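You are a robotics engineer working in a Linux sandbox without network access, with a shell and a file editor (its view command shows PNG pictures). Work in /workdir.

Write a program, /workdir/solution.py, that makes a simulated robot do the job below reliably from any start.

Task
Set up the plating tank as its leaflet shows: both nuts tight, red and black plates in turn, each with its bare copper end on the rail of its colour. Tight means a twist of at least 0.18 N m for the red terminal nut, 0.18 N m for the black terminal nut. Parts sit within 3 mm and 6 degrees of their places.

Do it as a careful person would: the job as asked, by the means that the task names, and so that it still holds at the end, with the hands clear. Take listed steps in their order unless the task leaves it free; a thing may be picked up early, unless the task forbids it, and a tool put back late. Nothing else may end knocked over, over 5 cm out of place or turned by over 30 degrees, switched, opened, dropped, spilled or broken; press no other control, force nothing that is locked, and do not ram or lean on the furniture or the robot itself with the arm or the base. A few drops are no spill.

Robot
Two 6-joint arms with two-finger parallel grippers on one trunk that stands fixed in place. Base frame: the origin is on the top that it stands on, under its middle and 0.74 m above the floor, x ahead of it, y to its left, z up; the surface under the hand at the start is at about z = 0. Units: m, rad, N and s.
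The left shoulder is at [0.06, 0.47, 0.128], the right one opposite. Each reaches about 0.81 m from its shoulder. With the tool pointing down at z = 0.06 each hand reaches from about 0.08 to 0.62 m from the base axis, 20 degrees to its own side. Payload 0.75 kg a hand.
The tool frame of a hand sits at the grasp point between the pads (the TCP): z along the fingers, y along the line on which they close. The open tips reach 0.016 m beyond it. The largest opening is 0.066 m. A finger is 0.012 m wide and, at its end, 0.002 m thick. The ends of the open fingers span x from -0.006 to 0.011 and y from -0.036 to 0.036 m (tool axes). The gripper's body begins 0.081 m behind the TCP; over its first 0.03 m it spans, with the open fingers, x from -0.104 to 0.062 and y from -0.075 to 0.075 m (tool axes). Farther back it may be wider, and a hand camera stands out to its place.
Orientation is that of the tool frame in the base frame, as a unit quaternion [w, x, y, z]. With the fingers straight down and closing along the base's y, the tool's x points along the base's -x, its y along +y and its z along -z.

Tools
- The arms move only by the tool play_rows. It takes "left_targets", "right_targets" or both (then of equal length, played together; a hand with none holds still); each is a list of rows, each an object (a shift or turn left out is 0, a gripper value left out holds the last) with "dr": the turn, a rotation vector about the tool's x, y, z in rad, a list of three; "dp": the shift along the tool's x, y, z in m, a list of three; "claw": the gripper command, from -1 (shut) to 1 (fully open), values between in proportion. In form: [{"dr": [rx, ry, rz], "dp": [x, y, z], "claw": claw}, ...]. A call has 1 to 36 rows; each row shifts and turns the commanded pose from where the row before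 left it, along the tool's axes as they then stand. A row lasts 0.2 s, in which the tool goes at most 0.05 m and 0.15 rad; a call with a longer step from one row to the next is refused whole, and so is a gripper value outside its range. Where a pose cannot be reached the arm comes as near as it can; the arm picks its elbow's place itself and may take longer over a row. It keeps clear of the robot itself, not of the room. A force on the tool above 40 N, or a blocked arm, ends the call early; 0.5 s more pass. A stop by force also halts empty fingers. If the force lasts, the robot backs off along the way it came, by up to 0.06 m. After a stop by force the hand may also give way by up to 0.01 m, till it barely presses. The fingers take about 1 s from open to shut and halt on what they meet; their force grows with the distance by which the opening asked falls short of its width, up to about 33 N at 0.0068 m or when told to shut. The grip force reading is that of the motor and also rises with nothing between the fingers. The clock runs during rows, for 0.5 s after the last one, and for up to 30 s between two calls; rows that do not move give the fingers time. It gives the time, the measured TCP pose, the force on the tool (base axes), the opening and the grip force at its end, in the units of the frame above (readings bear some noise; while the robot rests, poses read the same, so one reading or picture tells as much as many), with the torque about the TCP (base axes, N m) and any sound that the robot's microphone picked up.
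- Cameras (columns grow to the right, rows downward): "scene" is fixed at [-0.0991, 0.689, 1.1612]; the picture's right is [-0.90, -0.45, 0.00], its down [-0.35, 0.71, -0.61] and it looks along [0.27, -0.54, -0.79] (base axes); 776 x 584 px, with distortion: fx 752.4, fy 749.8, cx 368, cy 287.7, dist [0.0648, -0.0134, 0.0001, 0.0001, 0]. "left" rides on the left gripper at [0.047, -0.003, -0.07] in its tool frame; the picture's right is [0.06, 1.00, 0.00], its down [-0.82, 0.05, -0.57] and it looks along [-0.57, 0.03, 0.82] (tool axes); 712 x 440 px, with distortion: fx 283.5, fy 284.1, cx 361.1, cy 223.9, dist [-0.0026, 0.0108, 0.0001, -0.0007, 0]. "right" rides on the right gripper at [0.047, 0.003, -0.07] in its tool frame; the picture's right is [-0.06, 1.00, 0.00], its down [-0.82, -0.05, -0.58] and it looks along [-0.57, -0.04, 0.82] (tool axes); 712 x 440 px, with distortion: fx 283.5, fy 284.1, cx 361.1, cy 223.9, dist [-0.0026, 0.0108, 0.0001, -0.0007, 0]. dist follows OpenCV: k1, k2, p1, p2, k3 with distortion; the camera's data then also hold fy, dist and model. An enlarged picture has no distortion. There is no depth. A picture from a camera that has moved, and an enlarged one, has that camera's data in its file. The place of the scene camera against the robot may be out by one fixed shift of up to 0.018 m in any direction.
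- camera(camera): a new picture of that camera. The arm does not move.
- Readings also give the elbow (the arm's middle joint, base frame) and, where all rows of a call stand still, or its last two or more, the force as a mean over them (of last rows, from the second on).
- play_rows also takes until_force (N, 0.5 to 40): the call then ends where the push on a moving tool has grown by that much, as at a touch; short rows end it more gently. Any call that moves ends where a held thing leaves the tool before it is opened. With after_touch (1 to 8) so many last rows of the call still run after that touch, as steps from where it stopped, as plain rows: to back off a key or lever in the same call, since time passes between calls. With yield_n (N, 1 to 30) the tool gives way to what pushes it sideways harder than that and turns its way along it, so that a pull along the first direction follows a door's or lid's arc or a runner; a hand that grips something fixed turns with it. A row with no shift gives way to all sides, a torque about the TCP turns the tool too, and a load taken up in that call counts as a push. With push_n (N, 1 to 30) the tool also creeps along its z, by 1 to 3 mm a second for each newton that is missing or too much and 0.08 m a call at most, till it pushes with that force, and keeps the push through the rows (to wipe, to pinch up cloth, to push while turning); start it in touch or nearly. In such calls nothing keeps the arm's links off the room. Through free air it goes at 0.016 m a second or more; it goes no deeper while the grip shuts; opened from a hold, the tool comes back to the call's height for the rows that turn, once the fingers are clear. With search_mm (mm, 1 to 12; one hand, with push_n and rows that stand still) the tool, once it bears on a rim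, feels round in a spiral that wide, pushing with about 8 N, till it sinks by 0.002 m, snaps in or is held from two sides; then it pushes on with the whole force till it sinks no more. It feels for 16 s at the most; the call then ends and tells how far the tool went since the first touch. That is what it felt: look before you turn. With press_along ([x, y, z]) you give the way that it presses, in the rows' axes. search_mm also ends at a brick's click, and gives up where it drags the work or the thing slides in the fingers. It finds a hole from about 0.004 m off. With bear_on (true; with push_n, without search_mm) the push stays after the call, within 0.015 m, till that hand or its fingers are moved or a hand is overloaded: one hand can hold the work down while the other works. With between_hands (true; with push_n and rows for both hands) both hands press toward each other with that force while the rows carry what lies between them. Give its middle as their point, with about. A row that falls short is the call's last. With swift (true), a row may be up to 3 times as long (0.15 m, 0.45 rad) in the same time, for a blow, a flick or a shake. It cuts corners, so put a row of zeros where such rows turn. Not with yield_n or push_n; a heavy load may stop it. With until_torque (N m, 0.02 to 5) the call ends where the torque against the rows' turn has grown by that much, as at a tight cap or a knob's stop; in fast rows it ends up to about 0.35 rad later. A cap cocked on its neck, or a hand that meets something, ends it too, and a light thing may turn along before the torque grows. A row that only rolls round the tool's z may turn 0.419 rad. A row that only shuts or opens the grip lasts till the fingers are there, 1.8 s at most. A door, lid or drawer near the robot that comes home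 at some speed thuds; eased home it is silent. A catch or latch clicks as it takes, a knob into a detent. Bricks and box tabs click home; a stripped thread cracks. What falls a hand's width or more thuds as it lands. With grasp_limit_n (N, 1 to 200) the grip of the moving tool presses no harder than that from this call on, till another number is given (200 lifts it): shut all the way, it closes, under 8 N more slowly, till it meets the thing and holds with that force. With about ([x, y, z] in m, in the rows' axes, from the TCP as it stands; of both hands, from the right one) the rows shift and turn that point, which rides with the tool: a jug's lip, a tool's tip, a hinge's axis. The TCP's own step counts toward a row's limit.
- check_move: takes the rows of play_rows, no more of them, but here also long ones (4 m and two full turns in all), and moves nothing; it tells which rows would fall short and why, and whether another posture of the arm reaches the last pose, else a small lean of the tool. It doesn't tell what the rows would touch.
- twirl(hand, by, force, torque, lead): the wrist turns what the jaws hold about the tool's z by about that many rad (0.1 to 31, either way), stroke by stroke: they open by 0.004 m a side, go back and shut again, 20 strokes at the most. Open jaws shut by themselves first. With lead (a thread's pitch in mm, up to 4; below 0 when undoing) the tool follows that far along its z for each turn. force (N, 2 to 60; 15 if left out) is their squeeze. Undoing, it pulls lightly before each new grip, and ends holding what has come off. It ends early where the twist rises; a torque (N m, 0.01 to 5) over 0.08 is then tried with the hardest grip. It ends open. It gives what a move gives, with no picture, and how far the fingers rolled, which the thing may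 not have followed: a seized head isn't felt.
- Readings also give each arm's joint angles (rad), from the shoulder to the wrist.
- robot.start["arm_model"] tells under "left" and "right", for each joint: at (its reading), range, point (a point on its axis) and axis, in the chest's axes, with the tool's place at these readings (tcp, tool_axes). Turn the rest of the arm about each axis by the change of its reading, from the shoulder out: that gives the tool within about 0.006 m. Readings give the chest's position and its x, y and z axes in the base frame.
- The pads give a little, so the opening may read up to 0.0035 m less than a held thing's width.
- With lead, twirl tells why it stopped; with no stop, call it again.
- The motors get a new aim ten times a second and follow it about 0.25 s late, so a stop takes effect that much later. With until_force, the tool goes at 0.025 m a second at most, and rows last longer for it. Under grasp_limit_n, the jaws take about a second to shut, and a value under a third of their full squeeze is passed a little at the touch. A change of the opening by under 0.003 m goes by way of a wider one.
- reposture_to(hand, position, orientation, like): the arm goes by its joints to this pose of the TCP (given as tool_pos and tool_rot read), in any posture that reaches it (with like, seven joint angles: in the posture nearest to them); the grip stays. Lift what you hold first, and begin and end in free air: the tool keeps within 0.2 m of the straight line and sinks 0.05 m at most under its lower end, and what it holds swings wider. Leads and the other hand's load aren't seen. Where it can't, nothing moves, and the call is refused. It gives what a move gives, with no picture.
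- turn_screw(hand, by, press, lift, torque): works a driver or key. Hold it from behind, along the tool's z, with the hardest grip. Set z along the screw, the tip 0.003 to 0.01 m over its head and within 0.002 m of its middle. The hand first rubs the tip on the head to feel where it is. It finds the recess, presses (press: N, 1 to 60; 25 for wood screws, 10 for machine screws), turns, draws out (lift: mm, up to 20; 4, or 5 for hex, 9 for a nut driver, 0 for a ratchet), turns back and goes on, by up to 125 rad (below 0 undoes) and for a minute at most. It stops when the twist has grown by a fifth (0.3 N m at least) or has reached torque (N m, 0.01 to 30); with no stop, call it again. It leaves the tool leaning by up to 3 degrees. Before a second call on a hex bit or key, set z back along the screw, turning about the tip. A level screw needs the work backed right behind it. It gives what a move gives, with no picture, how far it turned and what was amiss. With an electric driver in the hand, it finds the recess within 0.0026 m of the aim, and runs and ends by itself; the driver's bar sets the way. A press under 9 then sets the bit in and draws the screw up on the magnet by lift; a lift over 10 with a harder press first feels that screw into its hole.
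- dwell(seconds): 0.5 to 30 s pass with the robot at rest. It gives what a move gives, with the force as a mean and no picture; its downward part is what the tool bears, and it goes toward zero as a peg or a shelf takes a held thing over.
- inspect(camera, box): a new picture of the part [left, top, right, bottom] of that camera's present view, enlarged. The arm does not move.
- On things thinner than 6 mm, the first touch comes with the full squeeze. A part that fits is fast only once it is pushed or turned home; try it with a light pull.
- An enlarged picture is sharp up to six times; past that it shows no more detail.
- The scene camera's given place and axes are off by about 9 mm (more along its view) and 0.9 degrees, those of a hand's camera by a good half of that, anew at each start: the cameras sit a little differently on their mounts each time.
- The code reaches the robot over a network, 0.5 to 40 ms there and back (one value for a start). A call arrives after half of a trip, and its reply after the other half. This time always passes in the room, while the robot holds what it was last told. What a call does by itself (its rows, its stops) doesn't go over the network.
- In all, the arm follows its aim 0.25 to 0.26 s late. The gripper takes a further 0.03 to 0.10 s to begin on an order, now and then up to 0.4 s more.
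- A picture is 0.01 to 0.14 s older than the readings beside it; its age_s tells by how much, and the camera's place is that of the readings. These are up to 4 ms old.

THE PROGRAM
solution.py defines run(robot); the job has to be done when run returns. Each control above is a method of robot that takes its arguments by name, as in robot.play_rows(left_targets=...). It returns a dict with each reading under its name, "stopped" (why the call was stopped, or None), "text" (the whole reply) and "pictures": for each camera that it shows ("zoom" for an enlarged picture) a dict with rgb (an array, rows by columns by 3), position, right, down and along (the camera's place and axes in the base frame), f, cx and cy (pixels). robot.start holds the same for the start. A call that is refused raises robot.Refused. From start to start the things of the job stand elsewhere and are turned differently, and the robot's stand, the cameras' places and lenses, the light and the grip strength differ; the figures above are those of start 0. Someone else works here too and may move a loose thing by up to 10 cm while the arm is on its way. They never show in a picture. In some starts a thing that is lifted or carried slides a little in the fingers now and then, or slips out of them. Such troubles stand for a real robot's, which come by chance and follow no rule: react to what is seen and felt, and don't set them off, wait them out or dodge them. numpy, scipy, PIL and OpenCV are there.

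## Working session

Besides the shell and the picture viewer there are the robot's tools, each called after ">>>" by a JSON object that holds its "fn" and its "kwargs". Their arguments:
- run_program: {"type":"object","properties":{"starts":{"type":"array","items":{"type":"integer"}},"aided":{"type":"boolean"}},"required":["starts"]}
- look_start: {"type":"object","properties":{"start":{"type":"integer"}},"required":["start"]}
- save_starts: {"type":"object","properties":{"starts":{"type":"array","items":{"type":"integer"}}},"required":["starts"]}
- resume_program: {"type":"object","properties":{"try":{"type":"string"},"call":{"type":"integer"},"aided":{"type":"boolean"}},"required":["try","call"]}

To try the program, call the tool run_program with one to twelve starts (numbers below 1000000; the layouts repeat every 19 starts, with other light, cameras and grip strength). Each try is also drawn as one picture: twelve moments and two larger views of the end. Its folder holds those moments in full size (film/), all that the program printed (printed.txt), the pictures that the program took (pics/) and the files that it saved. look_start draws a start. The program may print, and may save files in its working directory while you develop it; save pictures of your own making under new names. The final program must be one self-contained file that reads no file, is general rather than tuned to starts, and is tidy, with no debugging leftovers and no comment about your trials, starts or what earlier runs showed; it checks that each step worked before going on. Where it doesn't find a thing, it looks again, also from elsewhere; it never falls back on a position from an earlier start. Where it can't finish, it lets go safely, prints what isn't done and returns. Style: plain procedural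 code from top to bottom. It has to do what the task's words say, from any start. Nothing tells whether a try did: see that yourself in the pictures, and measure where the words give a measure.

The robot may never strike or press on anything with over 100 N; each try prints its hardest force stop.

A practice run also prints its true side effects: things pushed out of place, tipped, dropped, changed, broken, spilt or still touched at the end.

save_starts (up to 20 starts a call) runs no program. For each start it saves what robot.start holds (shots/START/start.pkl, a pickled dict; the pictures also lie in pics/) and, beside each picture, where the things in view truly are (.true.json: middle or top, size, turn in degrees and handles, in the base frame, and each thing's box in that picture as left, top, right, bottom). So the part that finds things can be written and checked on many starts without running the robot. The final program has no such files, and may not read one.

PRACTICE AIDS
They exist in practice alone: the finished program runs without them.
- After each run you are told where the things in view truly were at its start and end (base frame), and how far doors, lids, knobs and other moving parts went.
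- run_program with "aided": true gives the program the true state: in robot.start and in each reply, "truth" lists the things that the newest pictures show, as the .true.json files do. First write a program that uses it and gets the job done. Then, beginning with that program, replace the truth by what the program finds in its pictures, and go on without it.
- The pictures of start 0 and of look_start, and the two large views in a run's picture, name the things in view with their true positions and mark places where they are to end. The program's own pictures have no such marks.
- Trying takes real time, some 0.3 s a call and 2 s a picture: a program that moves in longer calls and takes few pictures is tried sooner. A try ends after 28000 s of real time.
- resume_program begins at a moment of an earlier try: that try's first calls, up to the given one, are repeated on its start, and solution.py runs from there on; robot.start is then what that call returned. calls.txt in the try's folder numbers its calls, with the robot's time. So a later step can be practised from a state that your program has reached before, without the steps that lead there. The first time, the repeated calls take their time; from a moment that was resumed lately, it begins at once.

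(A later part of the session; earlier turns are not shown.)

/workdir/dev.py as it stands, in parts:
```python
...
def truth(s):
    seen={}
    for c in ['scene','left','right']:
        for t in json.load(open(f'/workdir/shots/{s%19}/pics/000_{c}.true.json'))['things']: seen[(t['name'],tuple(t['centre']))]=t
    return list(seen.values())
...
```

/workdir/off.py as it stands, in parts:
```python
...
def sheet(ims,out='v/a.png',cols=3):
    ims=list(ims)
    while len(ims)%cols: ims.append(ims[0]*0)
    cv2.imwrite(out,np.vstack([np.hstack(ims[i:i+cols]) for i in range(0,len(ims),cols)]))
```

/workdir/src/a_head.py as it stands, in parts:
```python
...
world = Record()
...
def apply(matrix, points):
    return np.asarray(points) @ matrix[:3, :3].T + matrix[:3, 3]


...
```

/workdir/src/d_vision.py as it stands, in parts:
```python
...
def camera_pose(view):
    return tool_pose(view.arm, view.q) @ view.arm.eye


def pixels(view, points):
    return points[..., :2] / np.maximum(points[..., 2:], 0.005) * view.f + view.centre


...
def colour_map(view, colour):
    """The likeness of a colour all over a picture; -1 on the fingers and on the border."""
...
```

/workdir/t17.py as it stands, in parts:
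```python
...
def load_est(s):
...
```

```bash
cd /workdir; cat off.py t17.py t11.py z_e7.py; cat dev.py; ls survey v | head -100
```

```text
# offline harness
import pickle,sys,time,glob,numpy as np
np.set_printoptions(precision=4, suppress=True, linewidth=200)
VERB=set()
def DEBUG(tag,*a):
    if tag in VERB: print(tag,*[np.round(x,3) if not isinstance(x,str) else x for x in a])
for f in sorted(glob.glob('/workdir/src/[a-y]_*.py')): exec(compile(open(f).read(),f,'exec'))
from dev import truth
from scipy.spatial.transform import Rotation as Rot
TN={'tank':'plating tank','sparger':'air sparger','red rail':'red bus rail','black rail':'black bus rail','red nut':'red terminal nut','black nut':'black terminal nut','heater':'immersion heater','probe':'reference probe','thermometer':'stem thermometer'}
MID={'tank':[0,0,-.0415],'sparger':[0,0,.061],'rail':[0,0,.0065],'nut':[0,0,.0085],'probe':[0,0,.045],'plate':[0,0,-.0208]}
def truths(s):
    import re
    return TR[s%19]
def middle(t): return apply(world_pose(t),MID[t.kind])
def terr(t,T):
    n=TN.get(t.name) or ('anode plate' if 'red' in t.name else 'cathode plate')
    c=[np.array(x['centre']) for x in T if x['name']==n]
    if t.pose is None: return 'MISSING'
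    if not c: return 'notruth'
    e=min((middle(t)-x for x in c),key=norm)*1000
    return '%d,%d,%d'%tuple(e.round())
def mkview(arm,q,opening,im,f,c): return Record(arm=arm,q=q,image=im.astype('f4'),size=np.array(im.shape[1::-1]),f=f,centre=np.array(c),maps={},fingers=make_shape(finger_solids(opening/MM),step=2))
def load_new(d):
    D=pickle.load(open(d+'/data.pkl','rb')); set_up(Record(start=D['start']))
    return [mkview(world.arms[v[0]=='right'],*v[1:]) for v in D['views']]
def load_survey(s):
    D=pickle.load(open(f'/workdir/survey/{s}.pkl','rb'))
    L=pickle.load(open(glob.glob(f'/workdir/runs/01[01]_start{s}/log.pkl')[0],'rb'))
    set_up(Record(start=L[0][2])); V=[]
    for h,tag,p,r in D:
        arm=world.arms[h=='right']; arm.opening=r[h+'_gripper_width']; axes=np.array([p['right'],p['down'],p['along']]).T; V.append(mkview(arm,nominal_joints(arm,pose(p['position'],cv2.Rodrigues(cv2.Rodrigues(axes)[0])[0])@inv(arm.eye)),arm.opening,p['rgb'],p['f'],(p['cx'],p['cy'])))
    return V
def overlay(view,things=None,z=1):
    im=np.ascontiguousarray(view.image[:,:,::-1].astype('u1')); im=cv2.resize(im,None,fx=z,fy=z,interpolation=cv2.INTER_CUBIC)
    for t in [None]+[t for t in (things or world.things) if t.pose is not None and (t.hand is None or t.hand is view.arm)]:
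        sh=view.fingers if t is None else t.shape; M=expect(view,t)[0]; i=outline(view,sh,M,scenery(view,t) if t else [])[0]
        for u in pixels(view,apply(M,sh.points[i])): cv2.circle(im,(int((u[0]+.5)*z*16-8),int((u[1]+.5)*z*16-8)),10,(0,255,0) if t else (255,255,0),-1,cv2.LINE_AA,4)
    return im
def sheet(ims,out='v/a.png',cols=3):
    ims=list(ims)
    while len(ims)%cols: ims.append(ims[0]*0)
    cv2.imwrite(out,np.vstack([np.hstack(ims[i:i+cols]) for i in range(0,len(ims),cols)]))
from off import *
ORDER=['sparger','red rail','black rail','red nut','black nut']+[f'red plate {k}' for k in (1,2,3,4)]+[f'black plate {k}' for k in (1,2,3)]+['heater','probe','thermometer']
def load_est(s):
    V=load_survey(s); E=pickle.load(open(f'survey/est{s}.pkl','rb')); T=truth(s); world.stands=E['stands']
    for t,M in zip(world.things,E['things']):
        t.pose=M
        if M is None: continue
        if t.kind=='leaflet':
            t.pose=pose([*{0:(.55,-.07),1:(.48,.03),2:(.53,.05),3:(.42,.02),4:(.53,.17),5:(.55,.17),6:(.49,-.05),7:(.54,-.17),8:(.42,-.08),9:(.52,.03),10:(.53,-.06),11:(.47,.02),12:(.46,-.05),13:(.54,-.02),14:(.46,-.1),15:(.52,-.03),16:(.46,-.12),17:(.54,-.03),18:(.53,-.14)}[s],0],rot_y(30*DEG)); continue
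        e=terr(t,T)
        if e!='notruth': M[:3,3]-=np.array(eval(e))*MM
    for k,a in (('plate',(22,52,80)),('probe',(24,18,45))): note_stands(k,*a)
    return V
if __name__=='__main__':
  for s in eval(sys.argv[1]):
    load_est(s); o=[]; t0=time.time()
    for n in ORDER:
        t=[t for t in world.things if t.name==n][0]
        if t.pose is None: o.append('?')
        else:
            m=direct_move(t,t.pose); o.append(n[0]+t.kind[:2]+':'+('NONE' if m is None else '%s%d%s/%.0f'%(m.arm.name[0].upper(),m.grasp.lean,'w'*(m.grasp.width>.03),m.cost)))
        t.pose=world.tank.pose@t.place; t.done=True
    print(s,*o,'%.0fs'%(time.time()-t0),flush=True)
from off import *
import off
for a in sys.argv[2:]: VERB.add(a)
for s in eval(sys.argv[1]):
    V=load_survey(s) if s<19 else load_new(f'runs/012_start{s-19}'); T=truth(s); t0=time.time(); out=[]
    for arm in world.arms: calibrate_eye([v for v in V if v.arm is arm and v.f>400])
    find_things(V,world.things)
    def show(t):
        if t.kind=='leaflet': return 'leaf:'+(str(t.pose[:2,3].round(2)) if t.pose is not None else 'MISSING')
        e=terr(t,T)
        if e=='notruth': return ''
        if e!='MISSING' and np.abs(eval(e)).max()<22: return ('%s tilt%d'%(t.name,tilt_of(t.pose)/DEG) if tilt_of(t.pose)>.2 else '')
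        return t.name+':'+e
    print(s,' '.join(filter(None,map(show,world.things))),'time %.1f'%(time.time()-t0),flush=True)
    pickle.dump(dict(things=[t.pose for t in world.things],stands=world.stands),open(f'survey/est{s}.pkl','wb'))
    sheet([cv2.resize(overlay(v),(534,330),interpolation=cv2.INTER_AREA) for v in V],f'v/s{s}.png',4 if s>18 else 3)
def run(robot):
    set_up(robot); D=[]
    for arm in world.arms:
        for spec in SURVEY:
            D.append(view_from(arm,*spec))
        if arm.side>0: D.append(view_from(arm,*AHEAD,WIDE_BOX))
    for arm in world.arms: calibrate_eye([v for v in D if v.arm is arm and v.f>400])
    detect(D,world.tank,world.tank.rests)
    for arm in world.arms[::-1]: D.append(view_of(arm,world.tank.pose[:3,3],0.33))
    pickle.dump(dict(start=robot.start,views=[(v.arm.name,v.q,v.opening,v.image.astype('u1'),v.f,v.centre) for v in D]),open('data.pkl','wb'))
    for arm in world.arms:
        T=pose([.3,.33*arm.side,.2],pointing(-1*arm.side,.2)); travel(arm,joints(arm,T))
        for k in range(4):
            T2=T@twist(world.random.normal(size=6)*[.003,.003,.003,.02,.02,.02]); settle(arm,T2); DEBUG('settled',between(tool_pose(arm),T2)*1000)
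        DEBUG('left',1000*lower(arm,raised(T2,-.05),.045)); rise(arm,.05)
import numpy as np, cv2, json, pickle, glob
from scipy.spatial.transform import Rotation as Rot
np.set_printoptions(precision=4, suppress=True, linewidth=200)
def loadpic(f):
    f=f[:-4] if f.endswith('.png') else f
    d=json.load(open(f+'.json')); d['rgb']=cv2.imread(f+'.png')[:,:,::-1].copy()
    for k in ('position','right','down','along','dist'):
        if k in d: d[k]=np.array(d[k],float)
    return d
def truth(s):
    seen={}
    for c in ['scene','left','right']:
        for t in json.load(open(f'/workdir/shots/{s%19}/pics/000_{c}.true.json'))['things']: seen[(t['name'],tuple(t['centre']))]=t
    return list(seen.values())
def rect(p,c,yaw,z,hx,hy,res=4):
    xs=np.arange(-hx*res,hx*res)/res/1000; ys=-np.arange(-hy*res,hy*res)/res/1000
    X,Y=np.meshgrid(xs,ys); a=np.radians(yaw)
    P=np.stack([c[0]+X*np.cos(a)-Y*np.sin(a),c[1]+X*np.sin(a)+Y*np.cos(a),X*0+z],-1)-p['position']
    d=P@p['along']; u=P@p['right']/d*p['f']+p['cx']; v=P@p['down']/d*p['f']+p['cy']
    im=cv2.remap(p['rgb'][:,:,::-1].copy(),u.astype('f4'),v.astype('f4'),cv2.INTER_CUBIC); im=np.clip(im*1.5,0,255).astype('u1')
    o=im.copy()
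    for x in range(-hx//10*10,hx,10): cv2.line(o,((x+hx)*res,0),((x+hx)*res,2*hy*res),(255,255,0) if x%50==0 else (200,200,200),1)
    for y in range(-hy//10*10,hy,10): cv2.line(o,(0,(y+hy)*res),(2*hx*res,(y+hy)*res),(255,255,0) if y%50==0 else (200,200,200),1)
    return cv2.addWeighted(o,.35,im,.65,0)
survey:
0.pkl
1.pkl
10.pkl
11.pkl
12.pkl
13.pkl
14.pkl
15.pkl
16.pkl
17.pkl
18.pkl
2.pkl
3.pkl
4.pkl
5.pkl
6.pkl
7.pkl
8.pkl
9.pkl
est0.pkl
est1.pkl
est10.pkl
est11.pkl
est12.pkl
est13.pkl
est14.pkl
est15.pkl
est16.pkl
est17.pkl
est18.pkl
est2.pkl
est22.pkl
est25.pkl
est3.pkl
est4.pkl
est5.pkl
est6.pkl
est7.pkl
est8.pkl
est9.pkl

v:
a.png
a11.png
a30.png
b.png
c.png
kin.pkl
ov0.png
ov1.png
ov2.png
ov3.png
ov4.png
s0.png
s1.png
s10.png
s11.png
s12.png
s13.png
s14.png
s15.png
s16.png
s17.png
s18.png
s2.png
s22.png
s25.png
s3.png
s4.png
s5.png
s6.png
s7.png
s8.png
s9.png
tankposes.pkl
```

View /workdir/start0/pics/000_scene.png

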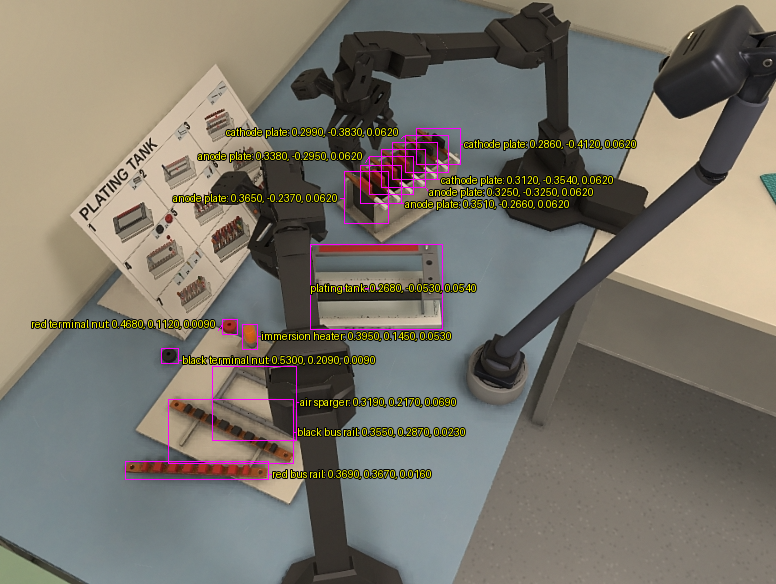

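View /workdir/v/s22.png

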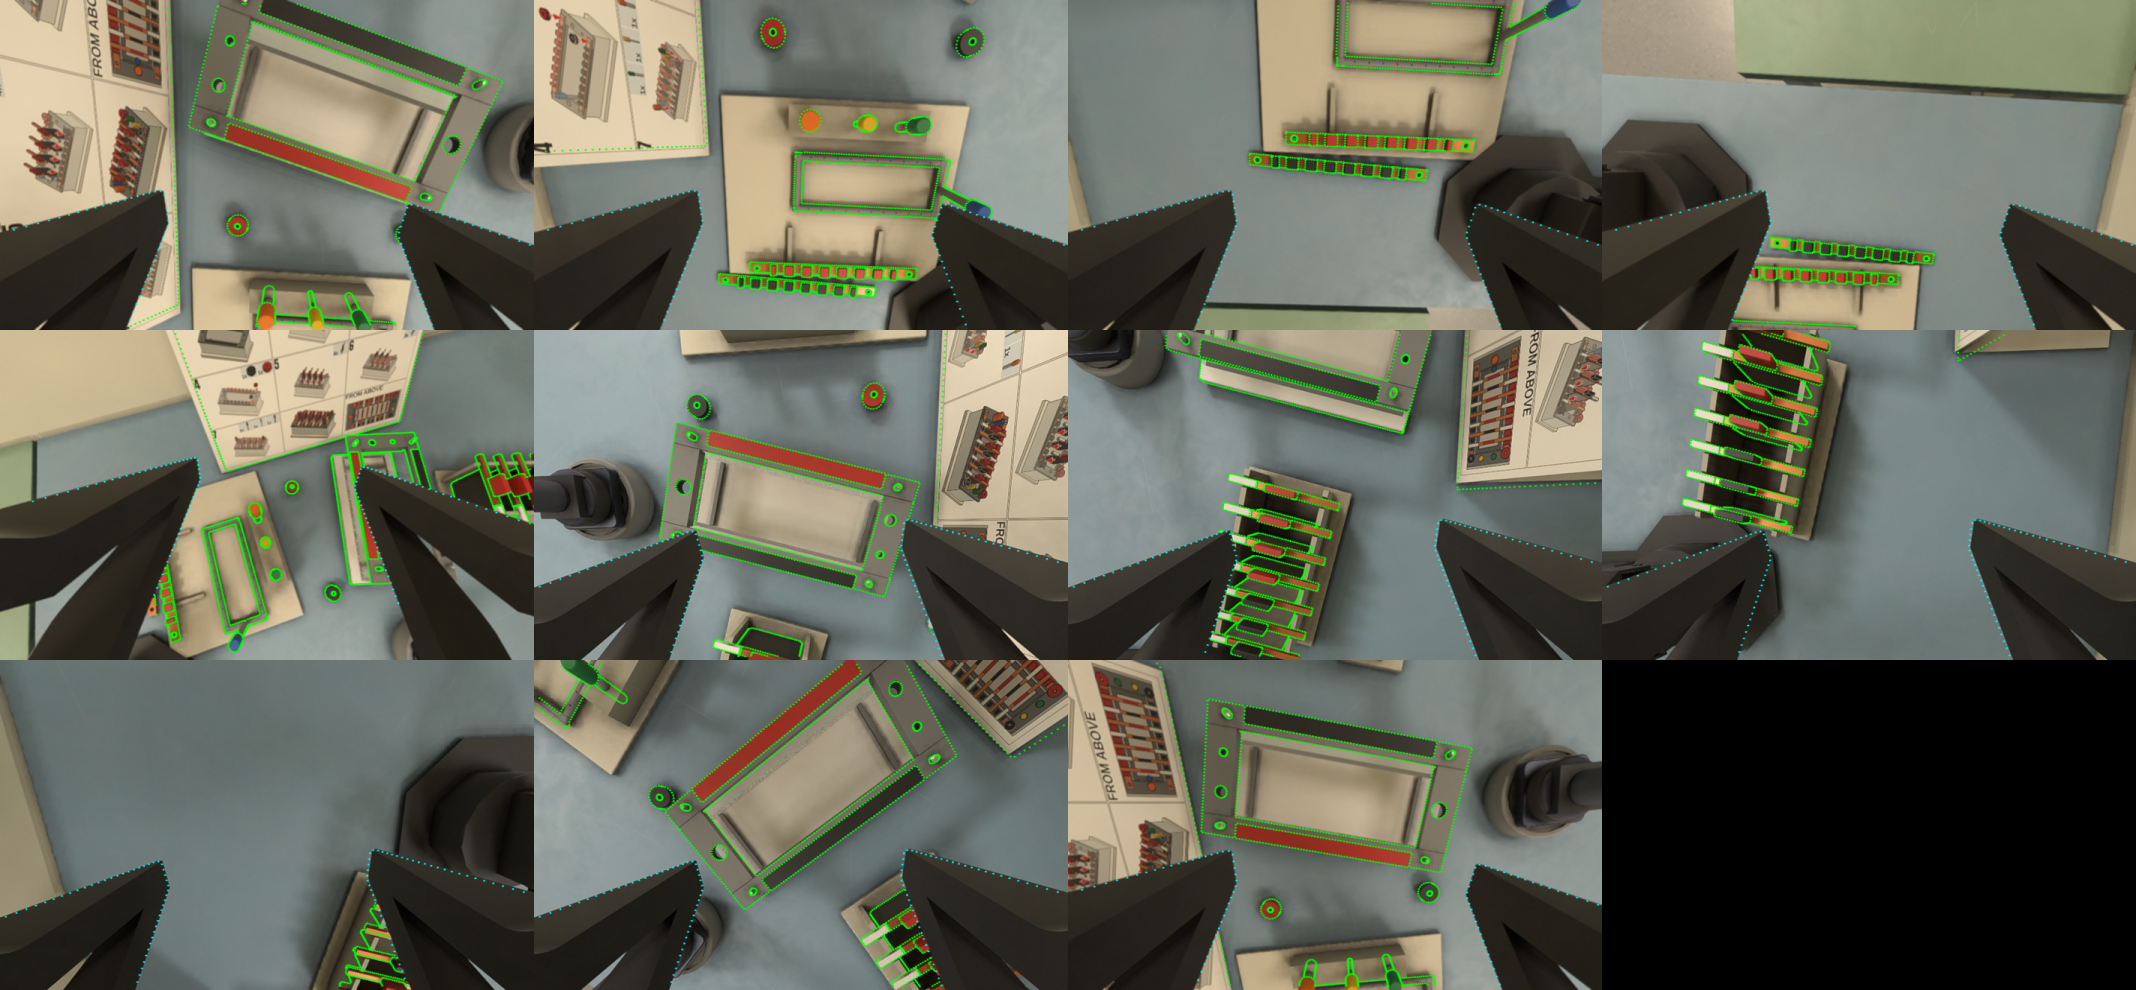

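```bash
cd /workdir; python -c "
from dev import *
for t in truth(0): print({k:v for k,v in t.items() if k!='box'})
"; cat runs/012_start3/calls.txt | head -20; ls runs/012_start3; ls runs
```

```text
{'name': 'plating tank', 'centre': [0.268, -0.053, 0.054], 'size': [0.26, 0.124, 0.108], 'yaw': -153.0, 'tilt': 0, 'foot_top_z': [0.0, 0.108]}
{'name': 'air sparger', 'centre': [0.319, 0.217, 0.069], 'size': [0.188, 0.074, 0.122], 'yaw': 0.0, 'tilt': 0, 'foot_top_z': [0.008, 0.13]}
{'name': 'red bus rail', 'centre': [0.369, 0.367, 0.016], 'size': [0.228, 0.014, 0.013], 'yaw': -159.0, 'tilt': 5, 'foot_top_z': [0.0, 0.032]}
{'name': 'black bus rail', 'centre': [0.355, 0.287, 0.023], 'size': [0.228, 0.014, 0.013], 'yaw': 0.0, 'tilt': 0, 'foot_top_z': [0.016, 0.029]}
{'name': 'anode plate', 'centre': [0.365, -0.237, 0.062], 'size': [0.008, 0.124, 0.096], 'yaw': -114.0, 'tilt': 0, 'foot_top_z': [0.014, 0.11]}
{'name': 'cathode plate', 'centre': [0.312, -0.354, 0.062], 'size': [0.008, 0.124, 0.096], 'yaw': -114.0, 'tilt': 0, 'foot_top_z': [0.014, 0.11]}
{'name': 'anode plate', 'centre': [0.351, -0.266, 0.062], 'size': [0.008, 0.124, 0.096], 'yaw': -114.0, 'tilt': 0, 'foot_top_z': [0.014, 0.11]}
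{'name': 'cathode plate', 'centre': [0.299, -0.383, 0.062], 'size': [0.008, 0.124, 0.096], 'yaw': -114.0, 'tilt': 0, 'foot_top_z': [0.014, 0.11]}
{'name': 'anode plate', 'centre': [0.338, -0.295, 0.062], 'size': [0.008, 0.124, 0.096], 'yaw': -114.0, 'tilt': 0, 'foot_top_z': [0.014, 0.11]}
{'name': 'cathode plate', 'centre': [0.286, -0.412, 0.062], 'size': [0.008, 0.124, 0.096], 'yaw': -114.0, 'tilt': 0, 'foot_top_z': [0.014, 0.11]}
{'name': 'anode plate', 'centre': [0.325, -0.325, 0.062], 'size': [0.008, 0.124, 0.096], 'yaw': -114.0, 'tilt': 0, 'foot_top_z': [0.014, 0.11]}
{'name': 'immersion heater', 'centre': [0.395, 0.145, 0.053], 'size': [0.02, 0.02, 0.09], 'yaw': -90.0, 'tilt': 0, 'foot_top_z': [0.008, 0.098]}
{'name': 'stem thermometer', 'centre': [0.34, 0.145, 0.053], 'size': [0.015, 0.015, 0.09], 'yaw': -90.0, 'tilt': 0, 'foot_top_z': [0.008, 0.098]}
{'name': 'reference probe', 'centre': [0.29, 0.145, 0.053], 'size': [0.016, 0.016, 0.09], 'yaw': -90.0, 'tilt': 0, 'foot_top_z': [0.008, 0.098]}
{'name': 'red terminal nut', 'centre': [0.468, 0.112, 0.009], 'size': [0.026, 0.026, 0.017], 'yaw': 66.0, 'tilt': 8, 'foot_top_z': [-0.002, 0.02]}
{'name': 'black terminal nut', 'centre': [0.53, 0.209, 0.009], 'size': [0.026, 0.026, 0.017], 'yaw': -104.0, 'tilt': 0, 'foot_top_z': [0.0, 0.017]}
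1 3.0 s play_rows
2 10.1 s play_rows
3 10.1 s inspect
4 12.9 s play_rows
5 12.9 s inspect
6 16.2 s play_rows
7 16.3 s inspect
8 24.1 s play_rows
9 29.4 s play_rows
10 29.4 s inspect
11 35.4 s play_rows
12 35.4 s inspect
13 43.0 s play_rows
14 50.7 s play_rows
15 53.4 s play_rows
16 53.4 s inspect
17 56.2 s play_rows
18 56.2 s inspect
19 59.6 s play_rows
20 59.6 s inspect
calls.txt
data.pkl
debug.txt
film
film.png
pics
printed.txt
solution.py
002_start1
003_start10
004_start5
005_start5
006_start5
007_start11
008_start11
008_start30
009_start11
009_start5
010_start0
010_start1
010_start2
010_start3
010_start4
010_start5
010_start6
010_start7
010_start8
010_start9
011_start10
011_start11
011_start12
011_start13
011_start14
011_start15
011_start16
011_start17
011_start18
012_start3
012_start6
```

```bash
cd /workdir; df -h . | tail -1; free -m | head -2; cat > t18.py <<'E'
from off import *
import t17
ims=[]
for s in range(19):
    V=t17.load_est(s)
    xs,ys=np.meshgrid(np.arange(0.70,0.0,-0.004),np.arange(0.64,-0.64,-0.004),indexing='ij'); cells=np.stack([xs,ys,0*xs],-1)
    acc=[]
    for v in V:
        P=apply(inv(camera_pose(v)),cells); uv=pixels(v,P).astype('f4')
        m=cv2.remap((colour_map(v,0)>=0).astype('f4'),uv,None,cv2.INTER_NEAREST)>0
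        im=cv2.remap(v.image,uv,None,cv2.INTER_LINEAR); im[~m]=np.nan; acc.append(im)
    med=np.nan_to_num(np.nanmedian(acc,0)); ims.append(np.ascontiguousarray(med[:,:,::-1].astype('u1')))
    o=[]
    for a in world.arms:
        L=np.log(np.concatenate([x.reshape(-1,3) for x,v in zip(acc,V) if v.arm is a])+8); L=L[~np.isnan(L[:,0])]
        c=np.c_[L[:,0]-L[:,1],L[:,1]-L[:,2],L.max(1)]; b=c[c[:,0]+c[:,1]<-.05]
        o+= [round(len(b)/len(c),2),np.median(b,0).round(2),b.std(0).round(2)]
    print(s,*o)
    cv2.putText(ims[-1],str(s),(5,15),0,.6,(0,255,255),2)
sheet(ims,'v/a.png',5)
E
export OMP_NUM_THREADS=1 OPENBLAS_NUM_THREADS=1; python -W ignore t18.py
```

```text
/dev/vda        252G  2.3G   79G   3% /
               total        used        free      shared  buff/cache   available
Mem:            3987         208        3884          13          36        3778
0 0.55 [-0.14 -0.06  5.02] [0.03 0.03 0.18] 0.64 [-0.11 -0.04  4.9 ] [0.01 0.01 0.2 ]
1 0.56 [-0.17 -0.09  5.11] [0.04 0.04 0.22] 0.66 [-0.15 -0.06  5.08] [0.02 0.02 0.23]
2 0.4 [-0.08  0.01  5.26] [0.04 0.04 0.11] 0.38 [-0.08  0.01  4.78] [0.01 0.01 0.11]
3 0.01 [-0.08  0.03  4.87] [0.08 0.12 0.17] 0.51 [-0.1   0.01  4.92] [0.01 0.01 0.15]
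4 0.5 [-0.11 -0.02  4.92] [0.04 0.04 0.17] 0.77 [-0.12 -0.02  4.86] [0.02 0.01 0.13]
5 0.53 [-0.08 -0.03  4.9 ] [0.04 0.04 0.15] 0.7 [-0.07 -0.01  4.79] [0.01 0.01 0.09]
6 0.56 [-0.11 -0.04  5.12] [0.03 0.03 0.16] 0.6 [-0.15 -0.06  5.  ] [0.02 0.02 0.23]
7 0.54 [-0.13 -0.08  5.12] [0.03 0.03 0.2 ] 0.58 [-0.12 -0.07  5.01] [0.02 0.02 0.24]
8 0.53 [-0.08 -0.02  5.05] [0.03 0.03 0.14] 0.55 [-0.14 -0.05  5.08] [0.02 0.02 0.19]
9 0.54 [-0.11 -0.01  4.75] [0.03 0.03 0.14] 0.69 [-0.11 -0.02  4.72] [0.01 0.01 0.16]
10 0.57 [-0.15 -0.06  5.02] [0.03 0.03 0.23] 0.61 [-0.09 -0.04  4.81] [0.01 0.02 0.18]
11 0.54 [-0.15 -0.05  5.26] [0.03 0.04 0.22] 0.6 [-0.09 -0.02  5.05] [0.02 0.01 0.16]
12 0.49 [-0.11 -0.02  5.2 ] [0.02 0.03 0.17] 0.55 [-0.08  0.    4.9 ] [0.01 0.01 0.15]
13 0.56 [-0.14 -0.04  5.07] [0.03 0.03 0.28] 0.63 [-0.15 -0.04  4.74] [0.02 0.03 0.25]
14 0.52 [-0.11  0.    4.86] [0.03 0.04 0.16] 0.46 [-0.12  0.01  4.75] [0.01 0.02 0.14]
15 0.52 [-0.13 -0.04  4.94] [0.03 0.03 0.19] 0.67 [-0.15 -0.05  5.02] [0.02 0.02 0.21]
16 0.54 [-0.1   0.01  4.89] [0.02 0.02 0.13] 0.52 [-0.12  0.02  4.99] [0.01 0.02 0.17]
17 0.52 [-0.11 -0.01  5.09] [0.02 0.03 0.2 ] 0.59 [-0.11 -0.02  4.76] [0.01 0.02 0.22]
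18 0.53 [-0.1   0.01  5.03] [0.02 0.02 0.17] 0.52 [-0.1   0.    4.68] [0.01 0.02 0.18]
```

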